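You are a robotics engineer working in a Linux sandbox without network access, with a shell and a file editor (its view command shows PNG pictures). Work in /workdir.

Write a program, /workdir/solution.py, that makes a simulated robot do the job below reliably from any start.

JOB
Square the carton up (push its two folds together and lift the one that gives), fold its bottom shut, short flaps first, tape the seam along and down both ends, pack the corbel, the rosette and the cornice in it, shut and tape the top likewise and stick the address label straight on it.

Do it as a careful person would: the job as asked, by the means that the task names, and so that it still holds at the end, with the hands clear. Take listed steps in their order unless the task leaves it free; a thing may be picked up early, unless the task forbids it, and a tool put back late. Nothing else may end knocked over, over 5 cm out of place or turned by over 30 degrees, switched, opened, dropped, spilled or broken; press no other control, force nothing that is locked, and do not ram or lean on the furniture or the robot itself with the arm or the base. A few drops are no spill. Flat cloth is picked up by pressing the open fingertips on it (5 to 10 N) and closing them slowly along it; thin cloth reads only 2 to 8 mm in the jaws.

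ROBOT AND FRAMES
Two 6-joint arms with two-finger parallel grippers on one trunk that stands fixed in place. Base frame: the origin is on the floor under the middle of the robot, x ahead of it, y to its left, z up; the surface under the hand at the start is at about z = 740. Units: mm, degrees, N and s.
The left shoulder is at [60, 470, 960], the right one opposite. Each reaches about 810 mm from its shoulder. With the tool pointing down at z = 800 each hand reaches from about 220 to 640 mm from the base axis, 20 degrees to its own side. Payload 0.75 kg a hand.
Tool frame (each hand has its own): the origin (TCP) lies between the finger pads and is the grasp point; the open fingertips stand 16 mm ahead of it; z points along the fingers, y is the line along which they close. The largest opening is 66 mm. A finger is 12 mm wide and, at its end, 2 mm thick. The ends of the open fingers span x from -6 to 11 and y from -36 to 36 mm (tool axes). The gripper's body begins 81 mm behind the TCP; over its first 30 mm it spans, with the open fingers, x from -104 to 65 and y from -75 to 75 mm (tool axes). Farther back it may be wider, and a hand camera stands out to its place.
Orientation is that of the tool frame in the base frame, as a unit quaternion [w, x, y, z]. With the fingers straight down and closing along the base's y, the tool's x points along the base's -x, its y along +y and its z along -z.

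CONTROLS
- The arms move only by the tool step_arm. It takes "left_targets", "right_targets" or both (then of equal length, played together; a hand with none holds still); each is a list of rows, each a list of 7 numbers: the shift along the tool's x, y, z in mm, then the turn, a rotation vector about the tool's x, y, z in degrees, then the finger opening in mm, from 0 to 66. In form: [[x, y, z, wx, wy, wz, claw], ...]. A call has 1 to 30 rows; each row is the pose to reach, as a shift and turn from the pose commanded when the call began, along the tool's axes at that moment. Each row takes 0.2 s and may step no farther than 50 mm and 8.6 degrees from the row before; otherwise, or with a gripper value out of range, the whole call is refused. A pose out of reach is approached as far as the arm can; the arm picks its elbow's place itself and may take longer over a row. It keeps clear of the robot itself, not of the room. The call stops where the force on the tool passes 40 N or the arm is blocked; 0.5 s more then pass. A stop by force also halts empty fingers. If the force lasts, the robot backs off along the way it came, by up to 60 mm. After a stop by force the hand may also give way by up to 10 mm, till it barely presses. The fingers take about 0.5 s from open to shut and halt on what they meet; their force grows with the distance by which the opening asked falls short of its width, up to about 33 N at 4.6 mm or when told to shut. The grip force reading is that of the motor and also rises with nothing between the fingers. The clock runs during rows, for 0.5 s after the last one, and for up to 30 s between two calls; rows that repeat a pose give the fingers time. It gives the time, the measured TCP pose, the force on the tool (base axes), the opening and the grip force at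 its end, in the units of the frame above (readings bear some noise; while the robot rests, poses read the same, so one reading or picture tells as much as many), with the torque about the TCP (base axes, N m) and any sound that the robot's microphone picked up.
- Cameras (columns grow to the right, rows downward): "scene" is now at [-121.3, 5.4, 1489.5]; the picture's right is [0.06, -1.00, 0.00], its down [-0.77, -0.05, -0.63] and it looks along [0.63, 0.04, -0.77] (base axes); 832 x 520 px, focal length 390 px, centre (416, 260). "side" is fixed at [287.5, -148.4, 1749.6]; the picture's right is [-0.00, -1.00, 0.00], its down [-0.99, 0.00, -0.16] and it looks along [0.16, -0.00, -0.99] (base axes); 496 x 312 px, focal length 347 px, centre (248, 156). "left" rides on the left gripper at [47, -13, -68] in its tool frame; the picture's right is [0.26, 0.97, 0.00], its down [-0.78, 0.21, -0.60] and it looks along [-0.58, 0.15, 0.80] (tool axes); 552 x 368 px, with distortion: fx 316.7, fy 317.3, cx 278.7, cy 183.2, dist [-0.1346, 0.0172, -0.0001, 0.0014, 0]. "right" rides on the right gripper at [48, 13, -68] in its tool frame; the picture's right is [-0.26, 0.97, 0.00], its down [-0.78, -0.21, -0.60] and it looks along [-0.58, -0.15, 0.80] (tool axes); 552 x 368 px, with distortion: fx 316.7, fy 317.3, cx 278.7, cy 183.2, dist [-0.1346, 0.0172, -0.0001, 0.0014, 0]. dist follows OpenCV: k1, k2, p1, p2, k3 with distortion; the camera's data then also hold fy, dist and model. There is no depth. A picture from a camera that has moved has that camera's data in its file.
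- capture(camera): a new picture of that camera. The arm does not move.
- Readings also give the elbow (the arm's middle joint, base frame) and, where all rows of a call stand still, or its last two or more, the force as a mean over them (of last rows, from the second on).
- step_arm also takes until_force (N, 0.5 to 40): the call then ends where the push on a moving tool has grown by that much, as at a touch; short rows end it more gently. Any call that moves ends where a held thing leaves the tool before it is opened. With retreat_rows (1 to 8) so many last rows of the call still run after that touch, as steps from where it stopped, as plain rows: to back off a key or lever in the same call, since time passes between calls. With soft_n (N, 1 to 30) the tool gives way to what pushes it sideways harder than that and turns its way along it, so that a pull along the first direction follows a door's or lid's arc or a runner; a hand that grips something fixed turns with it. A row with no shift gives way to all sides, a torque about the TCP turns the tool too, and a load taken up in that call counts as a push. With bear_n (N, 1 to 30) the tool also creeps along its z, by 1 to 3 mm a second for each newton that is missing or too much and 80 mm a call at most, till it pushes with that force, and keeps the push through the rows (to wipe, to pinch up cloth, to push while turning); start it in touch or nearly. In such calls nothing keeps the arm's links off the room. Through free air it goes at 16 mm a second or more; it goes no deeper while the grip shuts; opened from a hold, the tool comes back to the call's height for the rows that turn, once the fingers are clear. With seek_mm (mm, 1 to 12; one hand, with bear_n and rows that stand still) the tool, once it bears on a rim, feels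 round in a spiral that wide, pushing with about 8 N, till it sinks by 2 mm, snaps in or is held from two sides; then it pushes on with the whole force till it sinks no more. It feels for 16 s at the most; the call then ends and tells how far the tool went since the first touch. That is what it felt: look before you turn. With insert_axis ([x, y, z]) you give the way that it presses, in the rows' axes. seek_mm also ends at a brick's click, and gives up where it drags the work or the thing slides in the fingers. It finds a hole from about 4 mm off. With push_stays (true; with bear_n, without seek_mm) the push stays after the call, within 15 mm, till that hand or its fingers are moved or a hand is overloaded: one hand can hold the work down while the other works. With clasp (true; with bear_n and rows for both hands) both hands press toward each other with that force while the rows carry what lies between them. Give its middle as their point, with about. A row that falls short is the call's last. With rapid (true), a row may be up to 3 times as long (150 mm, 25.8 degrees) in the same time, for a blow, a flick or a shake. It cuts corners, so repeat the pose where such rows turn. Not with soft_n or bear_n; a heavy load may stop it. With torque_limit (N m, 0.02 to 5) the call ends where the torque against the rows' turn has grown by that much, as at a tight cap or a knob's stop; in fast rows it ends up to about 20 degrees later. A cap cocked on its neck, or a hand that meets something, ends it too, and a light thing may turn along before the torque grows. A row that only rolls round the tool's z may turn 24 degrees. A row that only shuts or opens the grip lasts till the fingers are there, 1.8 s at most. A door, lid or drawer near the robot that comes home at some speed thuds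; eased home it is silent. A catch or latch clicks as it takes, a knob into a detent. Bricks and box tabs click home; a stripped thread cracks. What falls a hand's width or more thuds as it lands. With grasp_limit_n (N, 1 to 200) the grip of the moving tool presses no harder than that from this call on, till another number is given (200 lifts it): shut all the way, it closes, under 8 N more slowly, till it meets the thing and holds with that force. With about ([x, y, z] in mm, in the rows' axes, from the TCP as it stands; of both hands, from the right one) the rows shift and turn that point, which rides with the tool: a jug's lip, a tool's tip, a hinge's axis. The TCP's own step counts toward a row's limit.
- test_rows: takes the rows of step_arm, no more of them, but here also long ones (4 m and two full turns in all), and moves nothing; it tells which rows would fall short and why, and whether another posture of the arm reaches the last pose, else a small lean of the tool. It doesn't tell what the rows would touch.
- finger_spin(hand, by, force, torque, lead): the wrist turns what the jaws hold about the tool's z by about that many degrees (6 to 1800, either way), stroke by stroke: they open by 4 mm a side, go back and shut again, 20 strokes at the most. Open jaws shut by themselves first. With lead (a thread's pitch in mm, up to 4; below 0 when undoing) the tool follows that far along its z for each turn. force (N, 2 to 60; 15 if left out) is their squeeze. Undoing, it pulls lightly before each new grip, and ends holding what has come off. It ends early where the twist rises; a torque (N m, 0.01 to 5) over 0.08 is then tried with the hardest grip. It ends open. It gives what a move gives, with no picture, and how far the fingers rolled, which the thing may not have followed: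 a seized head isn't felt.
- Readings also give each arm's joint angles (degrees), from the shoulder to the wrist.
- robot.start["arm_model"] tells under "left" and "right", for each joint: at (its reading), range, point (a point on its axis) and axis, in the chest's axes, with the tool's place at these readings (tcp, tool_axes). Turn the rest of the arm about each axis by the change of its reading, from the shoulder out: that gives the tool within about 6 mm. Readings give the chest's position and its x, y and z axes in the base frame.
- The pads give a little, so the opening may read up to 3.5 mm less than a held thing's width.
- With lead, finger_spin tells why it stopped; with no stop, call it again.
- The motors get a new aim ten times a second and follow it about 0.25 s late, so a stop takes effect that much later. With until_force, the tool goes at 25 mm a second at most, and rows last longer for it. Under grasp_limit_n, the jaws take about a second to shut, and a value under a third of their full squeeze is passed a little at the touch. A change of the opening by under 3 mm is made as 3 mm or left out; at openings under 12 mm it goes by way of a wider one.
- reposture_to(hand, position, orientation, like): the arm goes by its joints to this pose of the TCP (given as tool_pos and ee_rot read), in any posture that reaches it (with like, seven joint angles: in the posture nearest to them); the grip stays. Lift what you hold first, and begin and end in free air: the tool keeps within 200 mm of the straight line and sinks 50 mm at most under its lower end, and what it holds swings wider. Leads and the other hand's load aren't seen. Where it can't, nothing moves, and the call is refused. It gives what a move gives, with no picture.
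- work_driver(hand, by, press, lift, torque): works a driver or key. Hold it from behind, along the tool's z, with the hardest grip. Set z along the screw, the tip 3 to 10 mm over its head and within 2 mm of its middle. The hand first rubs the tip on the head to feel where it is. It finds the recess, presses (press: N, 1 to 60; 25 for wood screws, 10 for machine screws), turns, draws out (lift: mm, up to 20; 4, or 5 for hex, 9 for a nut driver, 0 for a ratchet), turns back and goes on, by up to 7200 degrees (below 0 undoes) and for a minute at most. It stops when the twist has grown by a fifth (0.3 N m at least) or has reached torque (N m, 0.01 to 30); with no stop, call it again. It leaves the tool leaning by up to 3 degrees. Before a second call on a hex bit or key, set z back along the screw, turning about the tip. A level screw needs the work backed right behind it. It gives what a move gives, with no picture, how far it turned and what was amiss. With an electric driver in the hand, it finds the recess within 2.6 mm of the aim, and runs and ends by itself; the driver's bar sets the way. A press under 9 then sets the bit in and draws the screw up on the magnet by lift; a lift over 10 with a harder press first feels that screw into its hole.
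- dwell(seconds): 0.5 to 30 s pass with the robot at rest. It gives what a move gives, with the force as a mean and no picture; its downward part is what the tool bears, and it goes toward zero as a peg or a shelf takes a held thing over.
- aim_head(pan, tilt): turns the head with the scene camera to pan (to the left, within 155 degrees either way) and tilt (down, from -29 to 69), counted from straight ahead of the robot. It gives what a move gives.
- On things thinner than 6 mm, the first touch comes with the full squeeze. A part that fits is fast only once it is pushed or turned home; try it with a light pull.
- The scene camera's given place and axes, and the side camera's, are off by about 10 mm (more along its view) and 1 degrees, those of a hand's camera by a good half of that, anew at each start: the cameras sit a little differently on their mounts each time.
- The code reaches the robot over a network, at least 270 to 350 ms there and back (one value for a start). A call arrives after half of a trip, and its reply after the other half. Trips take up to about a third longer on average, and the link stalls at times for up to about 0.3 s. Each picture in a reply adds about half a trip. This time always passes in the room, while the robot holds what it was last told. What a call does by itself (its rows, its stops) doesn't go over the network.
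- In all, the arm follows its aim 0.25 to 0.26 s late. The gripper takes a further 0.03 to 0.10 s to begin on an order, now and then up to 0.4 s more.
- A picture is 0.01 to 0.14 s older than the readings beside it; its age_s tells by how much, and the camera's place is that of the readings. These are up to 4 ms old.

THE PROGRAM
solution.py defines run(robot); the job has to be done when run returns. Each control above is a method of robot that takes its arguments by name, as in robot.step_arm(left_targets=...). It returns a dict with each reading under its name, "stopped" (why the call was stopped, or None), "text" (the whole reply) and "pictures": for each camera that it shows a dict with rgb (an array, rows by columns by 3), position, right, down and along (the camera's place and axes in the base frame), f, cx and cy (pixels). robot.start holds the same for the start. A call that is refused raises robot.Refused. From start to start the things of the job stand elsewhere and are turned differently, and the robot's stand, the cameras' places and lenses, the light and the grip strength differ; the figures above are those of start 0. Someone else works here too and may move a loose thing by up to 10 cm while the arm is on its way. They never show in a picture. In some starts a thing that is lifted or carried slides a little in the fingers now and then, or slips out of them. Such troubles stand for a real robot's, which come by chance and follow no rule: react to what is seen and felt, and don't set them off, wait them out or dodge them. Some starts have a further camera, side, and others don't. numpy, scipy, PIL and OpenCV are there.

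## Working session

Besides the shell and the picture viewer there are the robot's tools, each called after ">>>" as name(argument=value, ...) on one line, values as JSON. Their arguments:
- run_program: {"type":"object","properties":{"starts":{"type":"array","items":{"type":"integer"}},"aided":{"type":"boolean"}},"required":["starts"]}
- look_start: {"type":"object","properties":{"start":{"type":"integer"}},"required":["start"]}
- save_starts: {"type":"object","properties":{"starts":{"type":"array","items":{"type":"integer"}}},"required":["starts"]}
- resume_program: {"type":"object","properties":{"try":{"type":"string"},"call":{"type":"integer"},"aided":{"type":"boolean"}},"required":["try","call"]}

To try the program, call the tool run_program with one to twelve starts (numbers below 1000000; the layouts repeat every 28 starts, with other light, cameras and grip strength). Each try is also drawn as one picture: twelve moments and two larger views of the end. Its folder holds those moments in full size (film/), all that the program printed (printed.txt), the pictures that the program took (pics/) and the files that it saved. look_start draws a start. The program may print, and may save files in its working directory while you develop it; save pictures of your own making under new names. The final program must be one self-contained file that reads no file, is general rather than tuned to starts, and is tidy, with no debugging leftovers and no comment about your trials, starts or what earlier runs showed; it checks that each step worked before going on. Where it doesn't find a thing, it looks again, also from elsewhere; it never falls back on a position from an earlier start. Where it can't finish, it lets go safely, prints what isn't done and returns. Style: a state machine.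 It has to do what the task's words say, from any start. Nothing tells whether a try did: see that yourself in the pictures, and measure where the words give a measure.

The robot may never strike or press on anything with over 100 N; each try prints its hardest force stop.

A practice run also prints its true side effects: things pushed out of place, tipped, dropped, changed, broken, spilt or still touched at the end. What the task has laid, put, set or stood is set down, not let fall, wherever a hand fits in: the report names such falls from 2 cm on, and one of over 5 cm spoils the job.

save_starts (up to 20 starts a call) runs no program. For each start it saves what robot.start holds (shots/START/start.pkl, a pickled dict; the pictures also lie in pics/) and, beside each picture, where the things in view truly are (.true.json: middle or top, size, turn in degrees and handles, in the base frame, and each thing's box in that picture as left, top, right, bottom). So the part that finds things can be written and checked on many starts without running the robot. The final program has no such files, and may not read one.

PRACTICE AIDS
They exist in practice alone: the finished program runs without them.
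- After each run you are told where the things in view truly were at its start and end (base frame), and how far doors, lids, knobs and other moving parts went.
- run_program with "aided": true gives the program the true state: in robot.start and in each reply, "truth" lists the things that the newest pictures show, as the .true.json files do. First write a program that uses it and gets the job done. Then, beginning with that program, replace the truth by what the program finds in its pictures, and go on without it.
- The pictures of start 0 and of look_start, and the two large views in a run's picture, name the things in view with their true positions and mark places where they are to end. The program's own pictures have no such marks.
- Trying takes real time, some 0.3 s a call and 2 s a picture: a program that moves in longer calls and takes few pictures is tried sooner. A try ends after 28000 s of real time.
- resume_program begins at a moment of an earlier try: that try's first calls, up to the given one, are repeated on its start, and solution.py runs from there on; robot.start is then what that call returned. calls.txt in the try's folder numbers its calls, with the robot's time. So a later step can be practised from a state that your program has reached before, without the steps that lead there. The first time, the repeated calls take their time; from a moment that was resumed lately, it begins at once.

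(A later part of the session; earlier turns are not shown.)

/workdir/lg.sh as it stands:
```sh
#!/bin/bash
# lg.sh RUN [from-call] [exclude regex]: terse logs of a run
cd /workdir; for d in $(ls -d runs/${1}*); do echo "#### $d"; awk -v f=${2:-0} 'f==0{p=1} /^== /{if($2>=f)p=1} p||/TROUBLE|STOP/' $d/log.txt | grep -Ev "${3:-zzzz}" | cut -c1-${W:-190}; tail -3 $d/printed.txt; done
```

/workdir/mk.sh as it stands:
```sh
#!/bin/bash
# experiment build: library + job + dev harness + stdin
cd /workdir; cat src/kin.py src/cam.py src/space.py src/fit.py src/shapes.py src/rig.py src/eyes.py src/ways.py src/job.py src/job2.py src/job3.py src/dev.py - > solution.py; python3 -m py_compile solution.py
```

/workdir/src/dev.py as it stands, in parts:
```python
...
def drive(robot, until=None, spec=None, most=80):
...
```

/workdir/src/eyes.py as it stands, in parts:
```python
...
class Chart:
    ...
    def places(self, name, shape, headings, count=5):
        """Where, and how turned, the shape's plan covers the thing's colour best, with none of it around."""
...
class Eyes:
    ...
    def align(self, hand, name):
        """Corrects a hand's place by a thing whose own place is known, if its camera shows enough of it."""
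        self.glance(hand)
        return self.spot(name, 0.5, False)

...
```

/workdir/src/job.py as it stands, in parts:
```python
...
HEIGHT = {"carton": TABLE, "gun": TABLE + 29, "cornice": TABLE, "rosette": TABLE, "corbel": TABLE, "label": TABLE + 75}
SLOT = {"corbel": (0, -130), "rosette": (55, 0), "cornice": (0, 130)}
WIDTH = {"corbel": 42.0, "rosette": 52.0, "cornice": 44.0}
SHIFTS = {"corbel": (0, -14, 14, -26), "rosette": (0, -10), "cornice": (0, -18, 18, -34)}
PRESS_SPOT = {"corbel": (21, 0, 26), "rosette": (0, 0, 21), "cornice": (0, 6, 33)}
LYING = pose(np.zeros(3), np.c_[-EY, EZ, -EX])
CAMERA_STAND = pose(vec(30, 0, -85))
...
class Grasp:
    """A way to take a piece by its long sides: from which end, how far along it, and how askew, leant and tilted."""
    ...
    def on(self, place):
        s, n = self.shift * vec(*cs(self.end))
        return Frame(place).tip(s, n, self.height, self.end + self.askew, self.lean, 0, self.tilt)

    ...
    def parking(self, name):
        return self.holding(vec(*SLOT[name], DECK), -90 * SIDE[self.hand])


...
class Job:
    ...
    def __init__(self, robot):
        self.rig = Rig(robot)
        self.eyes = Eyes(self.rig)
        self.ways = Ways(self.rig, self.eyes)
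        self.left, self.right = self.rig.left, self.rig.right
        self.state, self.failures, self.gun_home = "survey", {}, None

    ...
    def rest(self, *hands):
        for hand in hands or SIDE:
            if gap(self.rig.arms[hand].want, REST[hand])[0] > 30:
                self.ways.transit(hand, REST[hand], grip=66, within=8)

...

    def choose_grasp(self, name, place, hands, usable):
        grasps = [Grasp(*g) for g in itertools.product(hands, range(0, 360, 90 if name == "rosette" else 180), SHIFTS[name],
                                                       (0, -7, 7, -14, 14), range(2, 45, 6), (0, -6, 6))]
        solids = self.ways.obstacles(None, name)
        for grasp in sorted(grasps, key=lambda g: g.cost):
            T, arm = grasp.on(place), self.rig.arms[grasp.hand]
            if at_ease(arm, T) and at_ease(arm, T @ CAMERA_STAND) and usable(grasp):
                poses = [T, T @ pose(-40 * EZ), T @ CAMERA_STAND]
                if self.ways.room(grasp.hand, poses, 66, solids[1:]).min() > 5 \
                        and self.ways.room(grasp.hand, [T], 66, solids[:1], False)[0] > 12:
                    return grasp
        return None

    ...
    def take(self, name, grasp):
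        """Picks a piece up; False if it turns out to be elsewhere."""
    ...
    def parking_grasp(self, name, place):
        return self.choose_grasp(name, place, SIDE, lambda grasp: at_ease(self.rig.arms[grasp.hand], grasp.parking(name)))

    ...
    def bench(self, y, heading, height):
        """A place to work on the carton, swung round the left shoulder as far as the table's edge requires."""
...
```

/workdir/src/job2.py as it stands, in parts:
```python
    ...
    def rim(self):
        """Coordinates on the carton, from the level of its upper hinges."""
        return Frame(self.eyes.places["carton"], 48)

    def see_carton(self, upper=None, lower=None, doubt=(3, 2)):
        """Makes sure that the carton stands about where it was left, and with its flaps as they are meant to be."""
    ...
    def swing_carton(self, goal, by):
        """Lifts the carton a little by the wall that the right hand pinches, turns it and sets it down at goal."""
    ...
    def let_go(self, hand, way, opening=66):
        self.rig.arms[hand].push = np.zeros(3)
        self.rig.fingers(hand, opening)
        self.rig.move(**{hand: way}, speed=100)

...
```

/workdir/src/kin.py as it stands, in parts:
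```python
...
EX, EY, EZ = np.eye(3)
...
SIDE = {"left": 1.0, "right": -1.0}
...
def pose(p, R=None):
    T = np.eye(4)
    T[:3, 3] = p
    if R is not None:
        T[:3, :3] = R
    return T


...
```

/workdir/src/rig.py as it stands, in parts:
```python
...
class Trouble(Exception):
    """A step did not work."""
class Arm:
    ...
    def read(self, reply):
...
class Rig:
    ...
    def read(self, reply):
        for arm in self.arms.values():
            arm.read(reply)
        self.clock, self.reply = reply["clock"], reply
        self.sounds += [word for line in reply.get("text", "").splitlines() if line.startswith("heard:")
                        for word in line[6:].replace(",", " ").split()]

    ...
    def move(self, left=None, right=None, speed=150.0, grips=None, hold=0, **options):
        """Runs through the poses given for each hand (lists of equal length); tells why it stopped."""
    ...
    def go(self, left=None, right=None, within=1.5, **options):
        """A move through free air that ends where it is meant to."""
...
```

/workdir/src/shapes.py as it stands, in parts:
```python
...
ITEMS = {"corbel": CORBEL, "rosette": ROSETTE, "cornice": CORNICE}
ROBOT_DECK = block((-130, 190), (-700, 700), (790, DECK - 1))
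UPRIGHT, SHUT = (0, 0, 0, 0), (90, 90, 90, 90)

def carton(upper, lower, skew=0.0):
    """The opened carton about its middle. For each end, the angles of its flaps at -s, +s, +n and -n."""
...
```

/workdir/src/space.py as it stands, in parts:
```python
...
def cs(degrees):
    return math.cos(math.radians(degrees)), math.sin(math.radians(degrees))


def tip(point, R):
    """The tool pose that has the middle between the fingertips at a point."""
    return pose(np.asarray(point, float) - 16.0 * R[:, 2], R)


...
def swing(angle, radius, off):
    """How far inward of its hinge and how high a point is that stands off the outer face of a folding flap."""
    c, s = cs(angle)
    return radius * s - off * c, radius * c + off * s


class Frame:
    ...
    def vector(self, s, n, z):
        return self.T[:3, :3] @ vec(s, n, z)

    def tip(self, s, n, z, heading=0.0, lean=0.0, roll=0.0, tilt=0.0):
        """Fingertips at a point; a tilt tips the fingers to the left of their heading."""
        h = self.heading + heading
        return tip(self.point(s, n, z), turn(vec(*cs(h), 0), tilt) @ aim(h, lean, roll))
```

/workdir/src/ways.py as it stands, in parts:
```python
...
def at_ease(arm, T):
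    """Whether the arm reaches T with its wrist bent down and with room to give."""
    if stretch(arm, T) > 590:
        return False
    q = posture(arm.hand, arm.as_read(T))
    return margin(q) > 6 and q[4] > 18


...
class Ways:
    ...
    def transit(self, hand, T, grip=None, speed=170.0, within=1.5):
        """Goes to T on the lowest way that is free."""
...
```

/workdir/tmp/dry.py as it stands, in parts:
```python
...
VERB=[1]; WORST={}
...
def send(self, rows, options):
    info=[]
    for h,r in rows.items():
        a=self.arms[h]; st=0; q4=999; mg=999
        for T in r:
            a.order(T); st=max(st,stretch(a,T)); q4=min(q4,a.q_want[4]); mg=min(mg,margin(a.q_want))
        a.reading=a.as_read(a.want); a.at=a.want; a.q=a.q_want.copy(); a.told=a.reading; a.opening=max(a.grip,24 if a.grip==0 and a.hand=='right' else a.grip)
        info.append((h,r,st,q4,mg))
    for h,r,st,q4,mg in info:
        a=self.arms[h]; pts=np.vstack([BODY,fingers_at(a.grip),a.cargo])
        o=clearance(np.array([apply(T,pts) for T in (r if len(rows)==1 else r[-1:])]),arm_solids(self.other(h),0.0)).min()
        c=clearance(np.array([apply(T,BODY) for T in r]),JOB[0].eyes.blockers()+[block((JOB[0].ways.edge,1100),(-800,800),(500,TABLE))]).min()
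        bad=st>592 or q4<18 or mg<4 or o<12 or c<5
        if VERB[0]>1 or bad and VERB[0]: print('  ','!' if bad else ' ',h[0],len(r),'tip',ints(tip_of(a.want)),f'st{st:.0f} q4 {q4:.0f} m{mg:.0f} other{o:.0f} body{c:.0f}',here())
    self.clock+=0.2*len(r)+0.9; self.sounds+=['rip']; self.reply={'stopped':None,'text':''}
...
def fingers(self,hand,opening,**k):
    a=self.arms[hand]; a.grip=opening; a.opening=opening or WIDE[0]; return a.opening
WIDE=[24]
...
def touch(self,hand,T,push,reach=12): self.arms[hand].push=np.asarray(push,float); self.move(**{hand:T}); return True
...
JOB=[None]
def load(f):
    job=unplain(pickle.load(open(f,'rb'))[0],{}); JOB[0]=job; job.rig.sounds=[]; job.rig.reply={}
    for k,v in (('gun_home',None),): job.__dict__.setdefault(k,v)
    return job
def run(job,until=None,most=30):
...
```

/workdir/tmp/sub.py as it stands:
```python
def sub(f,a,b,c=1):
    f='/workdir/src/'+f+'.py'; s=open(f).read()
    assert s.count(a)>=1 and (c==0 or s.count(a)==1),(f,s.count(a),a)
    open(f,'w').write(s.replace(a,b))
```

```bash
cd /workdir; cat src/kin.py | head -80
```

```text
import itertools
import math

import cv2
import numpy as np
from scipy.spatial.transform import Rotation

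EX, EY, EZ = np.eye(3)
DOWN = np.diag([-1.0, 1.0, -1.0])
SIDE = {"left": 1.0, "right": -1.0}
UPPER, FORE, HAND = math.hypot(300.0, 60.0), 300.0, 199.7
CRANK = math.atan2(60.0, 300.0)
LIMITS = np.array([[-175, 175], [-104, 70], [2, 178], [-175, 175], [-105, 126], [-175, 175]], float)


def vec(*a):
    return np.array(a, float)


def unit(v):
    return np.asarray(v, float) / np.linalg.norm(v)


def turn(axis, degrees):
    return Rotation.from_rotvec(unit(axis) * math.radians(degrees)).as_matrix()


def rotvec(R):
    return np.degrees(Rotation.from_matrix(R).as_rotvec())


def from_rotvec(w):
    return Rotation.from_rotvec(np.radians(w)).as_matrix()


def pose(p, R=None):
    T = np.eye(4)
    T[:3, 3] = p
    if R is not None:
        T[:3, :3] = R
    return T


def inv(T):
    return pose(-T[:3, :3].T @ T[:3, 3], T[:3, :3].T)


def apply(T, p):
    return np.asarray(p, float) @ T[:3, :3].T + T[:3, 3]


def shifted(T, d):
    return pose(T[:3, 3] + d, T[:3, :3])


def nudged(T, twist):
    """A pose shifted, and turned about its origin, along the base's axes."""
    return pose(T[:3, 3] + twist[:3], from_rotvec(twist[3:]) @ T[:3, :3])


def blend(A, B, s):
    w = rotvec(A[:3, :3].T @ B[:3, :3])
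    return pose(A[:3, 3] * (1 - s) + B[:3, 3] * s, A[:3, :3] @ from_rotvec(w * s))


def gap(A, B):
    return np.linalg.norm(A[:3, 3] - B[:3, 3]), np.linalg.norm(rotvec(A[:3, :3].T @ B[:3, :3]))


def wrap(a, period=360.0):
    return (a + period / 2) % period - period / 2


def aim(heading=0.0, lean=0.0, roll=0.0):
    """Tool axes: fingers lean from straight down toward the heading, then roll about themselves."""
    return turn(EZ, heading) @ turn(EY, -lean) @ DOWN @ turn(EZ, roll)


def quat(R):
    x, y, z, w = Rotation.from_matrix(R).as_quat()
```

```bash
cd /workdir && W=200 ./lg.sh 059 250 | tail -50; cat src/fit.py
```

```text
#### runs/059_start17
== 332 t688 turn_over
  336 l carton ok q0.57 n110 at(382 -133 864) h-40 tw(5 2 -3 0 0 0) err(2 3 0) -1 c(431 -78 864) y141.0 t90 L=87? b[90 90 90 90] t[0? -0 0 2] 
  340 r carton ok q0.68 n112 at(382 -133 864) h-40 tw(-2 -5 -3 -2 1 1) err(1 3 0) -1 c(431 -78 864) y141.0 t90 L=87 b[90 90 90 90] t[0 -0 0? 2?] 
  350 s carton ok q0.75 n104 at(390 -83 864) h-88 tw(-5 3 1 0 0 2) err(0 5 0) -2 c(467 -86 864) y94.0 t90 L=87 b[90 90 90 90] t[0 -0 0 1?] 
  368 s carton ok q0.74 n135 at(390 -82 791) h-91 tw(-5 3 1 0 0 -1) err(-2 1 1) -0 c(315 -85 790) y89.0 t90 L=88 b[90 90 90? 90?] t[0 -0 1 -1] 
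== 369 t767 splay
bias scene [  2.3  -5.  -14.8  -0.   -0.1  -0.6] left [-0.2 -0.9  3.6  0.3 -2.4 -4. ] right [-0.8 -0.5 -0.4 -0.9 -1.1  4.6] cpu 7


class Solid:
    """A convex body between two polygons with the same number of corners."""

    def __init__(self, base, top):
        self.base, self.top = np.array(base, float), np.array(top, float)
        k = len(self.base)
        i, j = np.arange(k), (np.arange(k) + 1) % k
        self.corners = P = np.vstack([self.base, self.top])
        normals = np.vstack([np.cross(P[k + j] - P[i], P[k + i] - P[j])]
                            + [np.cross(Q[i], Q[j]).sum(0) for Q in (self.base - P[0], self.top - P[k])])
        anchors = P[np.r_[i, 0, k]]
        outward = np.sign(((anchors - P.mean(0)) * normals).sum(1))
        self.normals = normals * (outward / np.linalg.norm(normals, axis=1))[:, None]
        self.offsets = (self.normals * anchors).sum(1)
        self.edges = np.vstack([np.c_[i, j, i, 0 * i + k], np.c_[k + i, k + j, i, 0 * i + k + 1], np.c_[j, k + j, i, j]])

    def moved(self, T):
        return Solid(apply(T, self.base), apply(T, self.top))

    def holds(self, points):
        return (points @ self.normals.T < self.offsets).all(1)

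    def hit(self, eye, rays):
        """At which multiple of each ray it enters the body; infinite where it misses."""
        slope = rays @ self.normals.T
        t = (self.offsets - self.normals @ eye) / np.where(np.abs(slope) < 1e-9, 1e-9, slope)
        enter, leave = np.where(slope < 0, t, 0).max(1), np.where(slope < 0, np.inf, t).min(1)
        return np.where(enter < leave, enter, np.inf)


def block(x, y, z):
    return Solid(*[[(x[0], y[0], h), (x[1], y[0], h), (x[1], y[1], h), (x[0], y[1], h)] for h in z])


def drum(x, y, radius, z, sides=20):
    return Solid(*[[(x + radius * cs(a)[0], y + radius * cs(a)[1], h) for a in np.arange(sides) * 360 / sides] for h in z])


def rod(a, b, radius):
    z = unit(b - a)
    x = unit(np.cross(z, (0.01, 0.02, 1.0)))
    return drum(0, 0, radius, (-radius / 2, np.linalg.norm(b - a) + radius / 2), 6).moved(pose(a, np.c_[x, np.cross(z, x), z]))


def nearest(solids, eye, rays):
    return np.min([s.hit(eye, rays) for s in solids] + [np.full(len(rays), np.inf)], axis=0)


class Shape:
    """Solids, and the mix of the logarithms of red, green and blue in which they stand out.

    inner weighs the edges inside the outline, doubt those on it where the colours step the wrong way.
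    """

    def __init__(self, solids, paint, inner=0.5, doubt=0.0):
        self.solids, self.paint, self.inner, self.doubt = solids, np.float32(paint), inner, doubt

    def at(self, T):
        return [s.moved(T) for s in self.solids]


class Outline:
    """Points on the edges of a shape that a camera sees, with how they move as the shape does."""

    def __init__(self, camera, shape, T, blockers=(), spacing=4.0, most=450):
        eye = apply(inv(T), camera.T[:3, 3])
        pixel = max(np.linalg.norm(s.corners.mean(0) - eye) for s in shape.solids) / camera.f[0]
        points, along, outward, creased = [], [], [], []
        for s in shape.solids:
            facing = s.normals @ eye > s.offsets
            for a, b, f, g in s.edges:
                crease = facing[f] and facing[g] and s.normals[f] @ s.normals[g] < 0.6
                d = s.corners[b] - s.corners[a]
                n = round(np.linalg.norm(d) / (spacing * pixel))
                if n and (facing[f] != facing[g] or crease):
                    side = unit(np.cross(d, s.corners[a] - eye))
                    line = s.corners[a] + np.outer((np.arange(n) + 0.5) / n, d)
                    lean = (s.normals[f] - s.normals[g]) * 0.8
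                    points.append(line)
                    creased.append(crease & ~np.any([o.holds(line + k * lean) for o in shape.solids for k in (-1, 1)], 0))
                    along += [unit(d)] * n
                    outward += [side * np.sign(side @ (s.corners[a] - s.corners.mean(0)))] * n
        P, along, outward, creased = np.vstack(points), np.array(along), np.array(outward), np.concatenate(creased)
        rays = P - eye
        far = np.linalg.norm(rays, axis=1)
        seen = (nearest(shape.solids, eye, rays) > 1 - 0.8 / far) & (apply(inv(camera.T) @ T, P)[:, 2] > 25)
        seen &= nearest(blockers, camera.T[:3, 3], rays @ T[:3, :3].T) > 1
        close = nearest(shape.solids, eye, rays + outward * (far * 0.3 / camera.f[0])[:, None])
        beyond = nearest(shape.solids, eye, rays + outward * (far * 3.0 / camera.f[0])[:, None])
        outer = np.isinf(close) & np.isinf(beyond)
        clear = np.minimum(np.abs(close - 1), np.abs(beyond - 1)) * far > 6
        seen &= outer | ((shape.inner > 0) & (clear | creased))
        keep = np.flatnonzero(seen)
        keep = keep[::max(1, math.ceil(len(keep) / most))]
        self.camera, self.local, self.outer = camera, P[keep], outer[keep]
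        self.along, self.outward = along[keep], outward[keep]
        self.weight = np.where(self.outer, 1.0, shape.inner)
        self.place(T)

    def place(self, T):
        P = apply(T, self.local)
        self.pixels = self.camera.project(P)
        flow = np.stack([self.camera.project(P + e) - self.pixels for e in np.eye(3)], -1)
        tangent, out = [np.einsum("nij,nj->ni", flow, v @ T[:3, :3].T) for v in (self.along, self.outward)]
        self.tangent = tangent / (np.linalg.norm(tangent, axis=1)[:, None] + 1e-9)
        normal = self.tangent[:, ::-1] * (1, -1)
        self.normal = normal * np.sign((normal * out).sum(1))[:, None]
        self.flow = np.concatenate([flow, np.radians(np.cross((P - T[:3, 3])[:, None], flow))], -1)


class View:
    """A picture made ready for finding edges in it, with the parts masked that the robot hides."""

    TURNS = 16

    def __init__(self, camera, hiding=()):
        self.camera, self.soft = camera, 0.03 if camera.dist.any() else 0.045
        self.log = cv2.GaussianBlur(np.log(camera.rgb.astype(np.float32) + 12), (0, 0), 0.8)
        self.grey = self.log @ np.float32([0.33, 0.34, 0.33])
        h, w = self.grey.shape
        grid = np.stack(np.meshgrid(np.arange(1.5, w, 4), np.arange(1.5, h, 4)), -1)
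        free = np.isinf(nearest(hiding, camera.T[:3, 3], camera.rays(grid))).reshape(grid.shape[:2])
        free = cv2.resize(free.astype(np.uint8), (w, h), interpolation=cv2.INTER_NEAREST)
        self.free = cv2.erode(free, np.ones((5, 5), np.uint8), borderValue=0).astype(np.float32)
        self.maps = {}

    @staticmethod
    def at(image, pixels):
        uv = pixels.astype(np.float32)
        return cv2.remap(image, uv[..., 0], uv[..., 1], cv2.INTER_LINEAR)

    def responses(self, paint, reach):
        """For each direction of an outer, then of an inner edge: how near such an edge each pixel is."""
        key = (paint.tobytes(), reach)
        if key not in self.maps:
            if any(k[0] != key[0] for k in self.maps):
                self.maps.clear()
            layers, hidden = [], np.uint8(self.free == 0)
            for image, signed in ((self.log @ paint, True), (self.grey, False)):
                size, angle = cv2.cartToPolar(*(cv2.Sobel(image, cv2.CV_32F, *d, scale=-0.125) for d in ((1, 0), (0, 1))))
                strength = np.uint8(255 * size ** 2 / (size ** 2 + self.soft ** 2) * self.free)
                angle = np.uint8(angle * (255.9 / math.tau))
                for k in range(self.TURNS if signed else self.TURNS // 2):
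                    cosine = np.cos((np.arange(256) / 256 - k / self.TURNS) * math.tau)
                    table = np.uint8(255 * np.clip((cosine if signed else np.abs(cosine)) * 6 - 4.7, 0, 1))
                    r = cv2.multiply(strength, cv2.LUT(angle, table), scale=1 / 255)
                    r = cv2.blur(cv2.dilate(r, np.ones((reach, reach), np.uint8)), (reach, reach))
                    layers.append(cv2.copyTo(hidden * np.uint8(76), hidden, r))
            self.maps[key] = np.array(layers)
        return self.maps[key]

    def scores(self, outline, paint, twists, reach):
        maps = self.responses(paint, reach)
        some = slice(None, None, max(1, len(outline.local) // 110))
        normal, weight = outline.normal[some], outline.weight[some]
        layer = np.rint(np.arctan2(normal[:, 1], normal[:, 0]) / math.tau * self.TURNS).astype(int) % self.TURNS
        layer = np.where(outline.outer[some], layer, self.TURNS + layer % (self.TURNS // 2))
        u, v = [np.clip(outline.pixels[some, i] + 0.5 + twists @ outline.flow[some, i].T, 0, maps.shape[2 - i] - 1).astype(int)
                for i in (0, 1)]
        return maps[layer, v, u] @ weight / (255 * weight.sum())

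    def edges(self, outline, shape, reach):
        """The offset of the best edge along each point's normal, its strength, and whether the point shows."""
        steps = np.arange(-reach - 3, reach + 3.1, 0.5)
        line = outline.pixels[:, None] + outline.normal[:, None] * steps[:, None]
        profile = sum(self.at(self.log, line + k * outline.tangent[:, None]) for k in (-1.5, 0, 1.5)) / 3
        slope = np.linalg.norm(profile[:, 2:] - profile[:, :-2], axis=2)[:, 3:-3] / math.sqrt(3)
        step = (profile[:, :-8] - profile[:, 8:]) @ shape.paint
        gate = np.where(outline.outer[:, None], np.clip(step / 0.12, shape.doubt, 1), 1.0)
        peak = (slope[:, 1:-1] >= slope[:, :-2]) & (slope[:, 1:-1] > slope[:, 2:])
        strength = (gate * slope ** 2 / (slope ** 2 + self.soft ** 2))[:, 1:-1] * peak
        rows = np.arange(len(slope))
        k = np.argmax(strength * np.exp(-(steps[5:-5] / reach) ** 2), axis=1)
        a, b, c = (slope[rows, k + i] for i in range(3))
        offset = steps[5 + k] + 0.25 * np.clip((a - c) / np.minimum(a - 2 * b + c, -1e-6), -1, 1)
        shows = self.at(self.free, outline.pixels[:, None])[:, 0] > 0.5
        return offset, strength[rows, k] * shows, shows


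class Fit:
    """Where a shape appears in a view, given a guess and the covariance of the twist by which that is off."""

    def __init__(self, view, shape, guess, spread, blockers=(), draws=3000):
        self.view, self.shape, self.guess, self.spread = view, shape, guess, spread
        self.twist, self.known, self.quality, self.count, self.score = np.zeros(6), np.zeros((6, 6)), 0.0, 0.0, 0.0
        for width, share in ((1.3, 1.0), (0.5, 0.4)):
            self.outline = Outline(view.camera, shape, nudged(guess, self.twist), blockers)
            if len(self.outline.local) > 5:
                starts = self.search(int(draws * share), width) + [self.twist]
                self.score, self.twist, self.known, self.quality, self.count = max(map(self.refine, starts), key=lambda r: r[0])
        self.T = nudged(guess, self.twist)

    def search(self, draws, width):
        """A few different twists that lay the outline on edges of the picture."""
        rng, root = np.random.default_rng(0), np.linalg.cholesky(self.spread)
        z, z0 = rng.normal(size=(draws, 6)) * width, np.linalg.solve(root, self.twist)
        for reach, jitter in ((7, 0.3), (5, 0.15), (3, 0.0)):
            score = self.view.scores(self.outline, self.shape.paint, z @ root.T, reach) - 0.004 * ((z + z0) ** 2).sum(1)
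            z = z[np.argsort(-score)[:max(1, draws // 40)]]
            if jitter:
                z = np.vstack([z] + [z + rng.normal(size=z.shape) * jitter * width * f for f in np.linspace(0.2, 1, 20)])
        starts = []
        for twist in z @ root.T + self.twist:
            if len(starts) < 2 and all(np.abs(self.outline.flow @ (twist - t)).mean() > 3 for t in starts):
                starts.append(twist)
        return starts

    def refine(self, twist):
        o, prior = self.outline, np.linalg.inv(self.spread)
        for reach in (6, 4, 3, 2):
            o.place(nudged(self.guess, twist))
            offset, strength, shows = self.view.edges(o, self.shape, reach)
            J, change = np.einsum("ni,nij->nj", o.normal, o.flow), np.zeros(6)
            for scale in (0.6, 0.4, 0.3):
                miss = offset - J @ change
                w = o.weight * strength / (1 + (miss / (scale * reach)) ** 2) ** 2
                w *= min(1.0, 40.0 / (w.sum() + 1e-6))
                known = J.T @ (J * w[:, None])
                change = np.linalg.solve(known + prior, J.T @ (w * offset) - prior @ twist)
            twist = twist + change
        found = (o.weight * strength * np.exp(-((offset - J @ change) / 1.3) ** 2)).sum()
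        shown = (o.weight * shows).sum()
        score = (found + 0.3 * (o.weight.sum() - shown)) / o.weight.sum() - 0.004 * twist @ prior @ twist
        return score, twist, known, found / max(shown, 1.0), found
```

```bash
cd /workdir && cat tmp/sub.py tmp/w4.py tmp/lib.py; cat > src/job3.py <<'E'

    # Packing

    def pinch_wall(self):
        """Takes the nearer long wall and its upright flap between the right fingers."""
        rig = self.rig
        self.ways.transit("right", self.rim().tip(0, -76.5, 115), grip=66, within=4)
        self.eyes.align("right", "carton")
        rig.go(right=self.rim().tip(0, -76.5, 85), speed=80)
        rig.go(right=self.rim().tip(0, -76.5, -10), speed=80, grips={"right": 50})
        rig.fingers("right", 0)

    def splay(self):
        """Bends the farther long flap outward, so that a hand fits into the carton."""
        rig, left = self.rig, self.left
        self.rest("left")
        self.pinch_wall()
        self.swing_carton(self.bench(-125, -41, 51), 0)
        self.see_carton()

        def bending(angle, radius, off):
            outward, z = swing(angle, radius, off)
            return self.rim().tip(-25, 75 + outward, z, 0, 24)
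        self.ways.transit("left", bending(0, 105, 30), grip=0, within=4)
        rig.go(bending(0, 55, 25), speed=80)
        for angles in ((0, 15, 30), (45, 60), (75, 90)):
            c, s = cs(angles[-1])
            left.push = 3.5 * self.rim().vector(0, c, -s)
            rig.move([bending(angle, 52, 3) for angle in angles], speed=60, hold=1)
        left.push = np.zeros(3)
        rig.move([bending(60, 52, 5), bending(30, 60, 10), bending(20, 120, 10)], speed=80)
        self.let_go("right", self.rim().tip(0, -76.5, 110), 50)
        self.rest("left")
        self.see_carton(SPLAYED, SHUT)
        return "pack"

    def pack(self):
        """Takes the next piece and sets it down in the carton."""
        rig, right = self.rig, self.right
        if len(self.packed) == len(ITEMS):
            return "fold_top"
        name = list(ITEMS)[len(self.packed)]
        s, shift, tilt, level = PACKING[name]
        grasp = self.choose_grasp(name, self.eyes.places[name], ["right"], (shift,), (15,), lambda grasp: not grasp.tilt)
        if grasp is None:
            raise Trouble(f"the {name} is out of reach")
        if not self.take(name, grasp):
            return "pack"

        def stowing(height):
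            return self.rim().tip(s, 33, level + grasp.height + 24 * cs(tilt)[1] + height, 90, 15, 0, -tilt)
        self.ways.transit("right", stowing(195), within=4)
        self.see_carton()
        rig.go(right=stowing(110), speed=100)
        rig.go(right=stowing(16), speed=80)
        if right.opening < WIDTH[name] - 8:
            raise Trouble(f"the {name} slipped out")
        rig.touch("right", stowing(6), -1.5 * EZ)
        right.cargo, right.load = np.zeros((0, 3)), 0.0
        self.let_go("right", [right.want @ pose(-25 * EZ), stowing(90), stowing(195)], WIDTH[name] + 11)
        self.packed.append(name)
        return "pack"
E
python3 - <<'E'
exec(open('tmp/sub.py').read())
sub('job','''    def choose_grasp(self, name, place, hands, usable):
        grasps = [Grasp(*g) for g in itertools.product(hands, range(0, 360, 90 if name == "rosette" else 180), SHIFTS[name],
                                                       (0, -7, 7, -14, 14), range(2, 45, 6), (0, -6, 6))]''','''    def choose_grasp(self, name, place, hands, shifts, leans, usable):
        grasps = [Grasp(*g) for g in itertools.product(hands, range(0, 360, 90 if name == "rosette" else 180), shifts,
                                                       (0, -7, 7, -14, 14), leans, (0, -6, 6))]''')
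sub('job','''        return self.choose_grasp(name, place, SIDE, lambda grasp: at_ease(self.rig.arms[grasp.hand], grasp.parking(name)))''','''        return self.choose_grasp(name, place, SIDE, SHIFTS[name], range(2, 45, 6),
                                 lambda grasp: at_ease(self.rig.arms[grasp.hand], grasp.parking(name)))''')
sub('job','''LYING = pose''','''# For each piece in the carton: how far along it, the grip's shift, the hand's tilt, and the level that it stands on.
PACKING = {"corbel": (57, 14, 20, -90), "rosette": (-6, 15, 0, -92), "cornice": (-6, 28, 0, -71)}
LYING = pose''')
sub('job','''self.state, self.failures, self.gun_home = "survey", {}, None''','''self.state, self.failures, self.gun_home, self.packed = "survey", {}, None, []''')
sub('shapes','UPRIGHT, SHUT = (0, 0, 0, 0), (90, 90, 90, 90)','UPRIGHT, SPLAYED, SHUT = (0, 0, 0, 0), (0, 0, -46, 0), (90, 90, 90, 90)')
E
sed -i "s/for k,v in (('gun_home',None),)/for k,v in (('gun_home',None),('packed',[]))/" tmp/dry.py
cat > tmp/w5.py <<'E'
exec(open('/workdir/tmp/dry.py').read())
job=load('/workdir/runs/059_start17/mark_0369.pkl'); VERB[0]=2; WIDE[0]=46.5
run(job,'fold_top')
E
python3 tmp/w5.py
```

```text
def sub(f,a,b,c=1):
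    f='/workdir/src/'+f+'.py'; s=open(f).read()
    assert s.count(a)>=1 and (c==0 or s.count(a)==1),(f,s.count(a),a)
    open(f,'w').write(s.replace(a,b))
exec(open('/workdir/tmp/dry.py').read())
job=load('/workdir/runs/056_start17/mark_0257.pkl')
_room=Ways.room
def room(self,hand,poses,opening,solids,fingers=True):
    r=_room(self,hand,poses,opening,solids,fingers)
    if len(poses)>5:
        k=r.argmin(); pts=np.vstack([BODY,fingers_at(opening),self.rig.arms[hand].cargo]); w=[clearance(apply(poses[k],pts)[None],[s])[0] for s in solids]
        print('room',len(r),r[[0,k,-1]],k,'solid',int(np.argmin(w)),solids[int(np.argmin(w))].corners.mean(0))
    return r

run(job)
exec(''.join(open(f'/workdir/src/{n}.py').read() for n in 'kin cam space fit shapes rig eyes ways job job2 job3'.split()))
np.set_printoptions(precision=0, suppress=True, linewidth=200)
     l 17 tip (402 247 1029) st425 q4 43 m55 other268 body125 splay:1792 rest:1204
     l 16 tip (330 400 1030) st378 q4 49 m48 other412 body213 splay:1792 rest:1204
   ! r 17 tip (375 -170 952) st415 q4 15 m47 other398 body53 splay:1793 pinch_wall:1783
     r 17 tip (314 -80 954) st516 q4 61 m23 other305 body74 splay:1793 pinch_wall:1783
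     r 2 tip (314 -80 924) st504 q4 76 m23 other321 body85 splay:1793 pinch_wall:1785
     r 6 tip (314 -80 829) st493 q4 61 m23 other332 body6 splay:1793 pinch_wall:1786
   ! r 19 tip (328 -183 842) st475 q4 55 m24 other332 body3 splay:1794 swing_carton:1518
   ! r 1 tip (328 -183 831) st403 q4 54 m51 other424 body-1 splay:1794 swing_carton:1519
   ! l 22 tip (389 -75 944) st586 q4 72 m24 other9 body72 splay:1800
   ! l 4 tip (392 -71 894) st582 q4 62 m24 other10 body22 splay:1801
     l 7 tip (424 -34 886) st567 q4 57 m25 other22 body14 splay:1805
     l 5 tip (437 -19 868) st552 q4 53 m28 other31 body10 splay:1805
     l 5 tip (442 -13 842) st544 q4 49 m26 other47 body7 splay:1805
     l 9 tip (429 -28 955) st572 q4 51 m27 other23 body10 splay:1807
     r 6 tip (328 -183 949) st444 q4 57 m52 other33 body12 splay:1808 let_go:1546
     l 19 tip (330 400 1030) st583 q4 71 m32 other31 body108 splay:1809 rest:1204
== splay 49s
     r 26 tip (-3 -164 914) st444 q4 46 m47 other376 body78 pack:1823 take:1280 sight:1269
     r 3 tip (-2 -130 885) st317 q4 40 m48 other408 body46 pack:1823 take:1282
     r 2 tip (-2 -120 869) st320 q4 37 m50 other398 body38 pack:1823 take:1285
     r 4 tip (-2 -113 841) st319 q4 31 m50 other389 body19 pack:1823 take:1286
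     r 3 tip (-2 -113 886) st333 q4 35 m51 other389 body80 pack:1823 take:1294
     r 20 tip (443 -137 959) st493 q4 46 m50 other295 body87 pack:1828
     r 5 tip (443 -137 874) st487 q4 52 m44 other336 body21 pack:1830
     r 6 tip (443 -137 780) st462 q4 40 m35 other338 body6 pack:1831
TROUBLE the corbel slipped out ['pack:1833']
```

```bash
cd /workdir && python3 - <<'E'
exec(open('tmp/sub.py').read())
sub('job3','self.rim().tip(-25, 75 + outward, z, 0, 24)','self.rim().tip(-40, 75 + outward, z, 0, 24)')
sub('job3','bending(0, 105, 30)','bending(0, 105, 24)')
sub('job3','bending(0, 55, 25)','bending(0, 55, 24)')
s=open('tmp/dry.py').read()
s=s.replace("a.opening=max(a.grip,24 if a.grip==0 and a.hand=='right' else a.grip)","a.opening=a.grip if a.grip else (a.opening if a.load else 0)")
s=s.replace("a.opening=opening or WIDE[0]","a.opening=opening or (46.5 if JOB[0].state in ('pack','clear_table') else WIDE[0])")
open('tmp/dry.py','w').write(s)
E
sed -i 's/; WIDE\[0\]=46.5//' tmp/w5.py; python3 tmp/w5.py | tail -48
./mk.sh <<'E'
def run(robot): drive(robot)
E
```

```text
     r 17 tip (314 -80 954) st516 q4 61 m23 other305 body74 splay:1793 pinch_wall:1783
     r 2 tip (314 -80 924) st504 q4 76 m23 other321 body85 splay:1793 pinch_wall:1785
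     r 6 tip (314 -80 829) st493 q4 61 m23 other332 body6 splay:1793 pinch_wall:1786
   ! r 19 tip (328 -183 842) st475 q4 55 m24 other332 body3 splay:1794 swing_carton:1518
   ! r 1 tip (328 -183 831) st403 q4 54 m51 other424 body-1 splay:1794 swing_carton:1519
     l 22 tip (381 -60 944) st583 q4 68 m29 other24 body72 splay:1800
     l 4 tip (381 -60 894) st567 q4 59 m28 other24 body26 splay:1801
     l 7 tip (412 -24 886) st553 q4 54 m29 other25 body21 splay:1805
     l 5 tip (426 -9 868) st538 q4 51 m31 other37 body11 splay:1805
     l 5 tip (431 -3 842) st530 q4 47 m29 other48 body7 splay:1805
     l 9 tip (418 -18 955) st558 q4 49 m30 other37 body13 splay:1807
     r 6 tip (328 -183 949) st444 q4 57 m52 other33 body12 splay:1808 let_go:1546
     l 20 tip (330 400 1030) st583 q4 70 m34 other34 body108 splay:1809 rest:1204
== splay 49s
     r 26 tip (-3 -164 914) st444 q4 46 m47 other376 body78 pack:1823 take:1280 sight:1269
     r 3 tip (-2 -130 885) st317 q4 40 m48 other408 body46 pack:1823 take:1282
     r 2 tip (-2 -120 869) st320 q4 37 m50 other398 body38 pack:1823 take:1285
     r 4 tip (-2 -113 841) st319 q4 31 m50 other389 body19 pack:1823 take:1286
     r 3 tip (-2 -113 886) st333 q4 35 m51 other389 body80 pack:1823 take:1294
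     r 20 tip (443 -137 959) st493 q4 46 m50 other295 body87 pack:1828
     r 5 tip (443 -137 874) st487 q4 52 m44 other336 body21 pack:1830
     r 6 tip (443 -137 780) st462 q4 40 m35 other338 body6 pack:1831
     r 1 tip (443 -137 770) st452 q4 39 m33 other338 body6 pack:1834
     r 12 tip (443 -137 959) st493 q4 40 m35 other329 body7 pack:1836 let_go:1546
== pack 25s
     r 19 tip (17 -1 914) st525 q4 65 m40 other247 body87 pack:1823 take:1280 sight:1269
     r 3 tip (51 -1 885) st502 q4 72 m42 other288 body75 pack:1823 take:1282
     r 2 tip (60 -1 870) st490 q4 70 m41 other287 body60 pack:1823 take:1285
     r 4 tip (68 -1 841) st485 q4 65 m39 other288 body43 pack:1823 take:1286
     r 3 tip (68 -1 886) st491 q4 67 m40 other289 body50 pack:1823 take:1294
     r 17 tip (395 -96 949) st512 q4 62 m44 other264 body90 pack:1828
     r 5 tip (395 -96 864) st482 q4 48 m45 other329 body21 pack:1830
     r 6 tip (395 -96 770) st458 q4 34 m36 other329 body14 pack:1831
     r 1 tip (395 -96 760) st447 q4 33 m34 other329 body14 pack:1834
     r 12 tip (395 -96 949) st489 q4 34 m36 other323 body7 pack:1836 let_go:1546
== pack 23s
     r 19 tip (-1 108 914) st559 q4 62 m34 other173 body90 pack:1823 take:1280 sight:1269
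     r 3 tip (-1 142 885) st572 q4 66 m24 other170 body74 pack:1823 take:1282
     r 2 tip (-1 152 869) st578 q4 68 m20 other159 body59 pack:1823 take:1285
     r 4 tip (-1 159 841) st581 q4 66 m16 other153 body30 pack:1823 take:1286
     r 3 tip (0 147 886) st579 q4 67 m19 other155 body80 pack:1823 take:1294
     r 22 tip (395 -96 970) st577 q4 66 m22 other158 body77 pack:1828
     r 5 tip (395 -96 885) st490 q4 52 m47 other322 body26 pack:1830
     r 6 tip (395 -96 791) st462 q4 37 m38 other329 body14 pack:1831
     r 1 tip (395 -96 781) st448 q4 36 m37 other329 body14 pack:1834
     r 12 tip (395 -96 970) st498 q4 37 m39 other315 body7 pack:1836 let_go:1546
== pack 24s
== pack 0s
```

```bash
cd /workdir && sed -i 's/"cornice": (0, 130)}/"cornice": (0, 115)}/' src/job.py && ./mk.sh <<'E'
def run(robot): drive(robot)
E
```

```text
(no output)
```

>>> resume_program(try="runs/059_start17", call=369, aided=true)

```text
start 17: the program ran to its end; ended at 969 s after 113 calls; force stops 0; side effects: cast cornice is still touched; picture: runs/060_start17/film.png
truly, at the start (base frame, mm): carton middle [397.0, -106.0, 742.0], turned -80.0 degrees; corbel middle [592.0, 59.0, 765.0], turned -117.0 degrees; carton inside top [355.0, -113.0, 818.0], turned -80.0 degrees; rosette middle [294.0, 133.0, 751.0], turned -31.0 degrees; cornice middle [418.0, 132.0, 757.0], turned 150.0 degrees; address label middle [627.0, -389.0, 815.0], turned -93.0 degrees; carton back bottom flap middle [339.0, -269.0, 751.0], turned to 0.0 degrees (shut 90.0, open 0.0); carton back wall middle [424.0, -253.0, 751.0], turned to 178.0 degrees (shut 90.0, open 0.0); carton front bottom flap middle [312.0, -121.0, 742.0], turned to 0.0 degrees (shut 90.0, open 0.0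); carton left bottom flap middle [310.0, -91.0, 748.0], turned to 0.0 degrees (shut 90.0, open 0.0); carton left wall middle [391.0, -76.0, 748.0], turned to 2.0 degrees (shut 90.0, open 0.0); carton back top flap middle [509.0, -238.0, 751.0], turned to 0.0 degrees (shut 90.0, open 0.0); carton front top flap middle [482.0, -90.0, 742.0], turned to 0.0 degrees (shut 90.0, open 0.0); carton left top flap middle [472.0, -61.0, 748.0], turned to 0.0 degrees (shut 90.0, open 0.0); brass wing nut middle [320.0, 228.0, 750.0], turned -90.0 degrees; red tape gun middle [404.0, -468.0, 769.0], turned 8.0 degrees
truly, at the end (base frame, mm): carton middle [330.0, -183.0, 790.0], turned 138.0 degrees; corbel middle [427.0, -141.0, 772.0], turned 36.0 degrees; carton inside top [381.0, -126.0, 748.0], turned 138.0 degrees; rosette middle [376.0, -106.0, 757.0], turned -128.0 degrees; cornice middle [8.0, 126.0, 850.0], turned 86.0 degrees; address label middle [627.0, -389.0, 815.0], turned -93.0 degrees; red pillar middle [405.0, 360.0, 784.0], turned -90.0 degrees; cheek block middle [310.0, 360.0, 760.0], turned -90.0 degrees; green pillar middle [405.0, 300.0, 789.0], turned -90.0 degrees; cheek block middle [310.0, 298.0, 760.0], turned -90.0 degrees; mould slipper middle [355.0, 560.0, 800.0], turned -90.0 degrees; brace middle [485.0, 385.0, 745.0], turned -90.0 degrees; brass wing nut middle [320.0, 228.0, 750.0], turned -90.0 degrees; brass wing nut middle [390.0, 228.0, 750.0], turned -90.0 degrees; carton right top flap middle [298.0, -53.0, 872.0], turned to -0.0 degrees (shut 90.0, open 0.0); push knob middle [475.0, 230.0, 763.0], turned -90.0 degrees
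truly, parts that move: carton back bottom flap turns from 90 (shut) to 0 (open) degrees: 0 at the start, 0 to 90.3 on the way, 90 at the end; carton back wall turns from 90 (shut) to 0 (open) degrees: 178 at the start, 92.5 to 178 on the way, 92.6 at the end; carton front bottom flap turns from 90 (shut) to 0 (open) degrees: 0 at the start, 0 to 90.3 on the way, 90.1 at the end; carton left bottom flap turns from 90 (shut) to 0 (open) degrees: 0 at the start, 0 to 90.3 on the way, 89.8 at the end; carton left wall turns from 90 (shut) to 0 (open) degrees: 2 at the start, 2 to 87.5 on the way, 87.4 at the end; carton back top flap turns from 90 (shut) to 0 (open) degrees: 0 at the start, -28.6 to 7.6 on the way, -10.1 at the end; carton front top flap turns from 90 (shut) to 0 (open) degrees: 0 at the start, 0 to 1.4 on the way, 0.2 at the end; carton left top flap turns from 90 (shut) to 0 (open) degrees: 0 at the start, 0 to 0 on the way, 0 at the end
```

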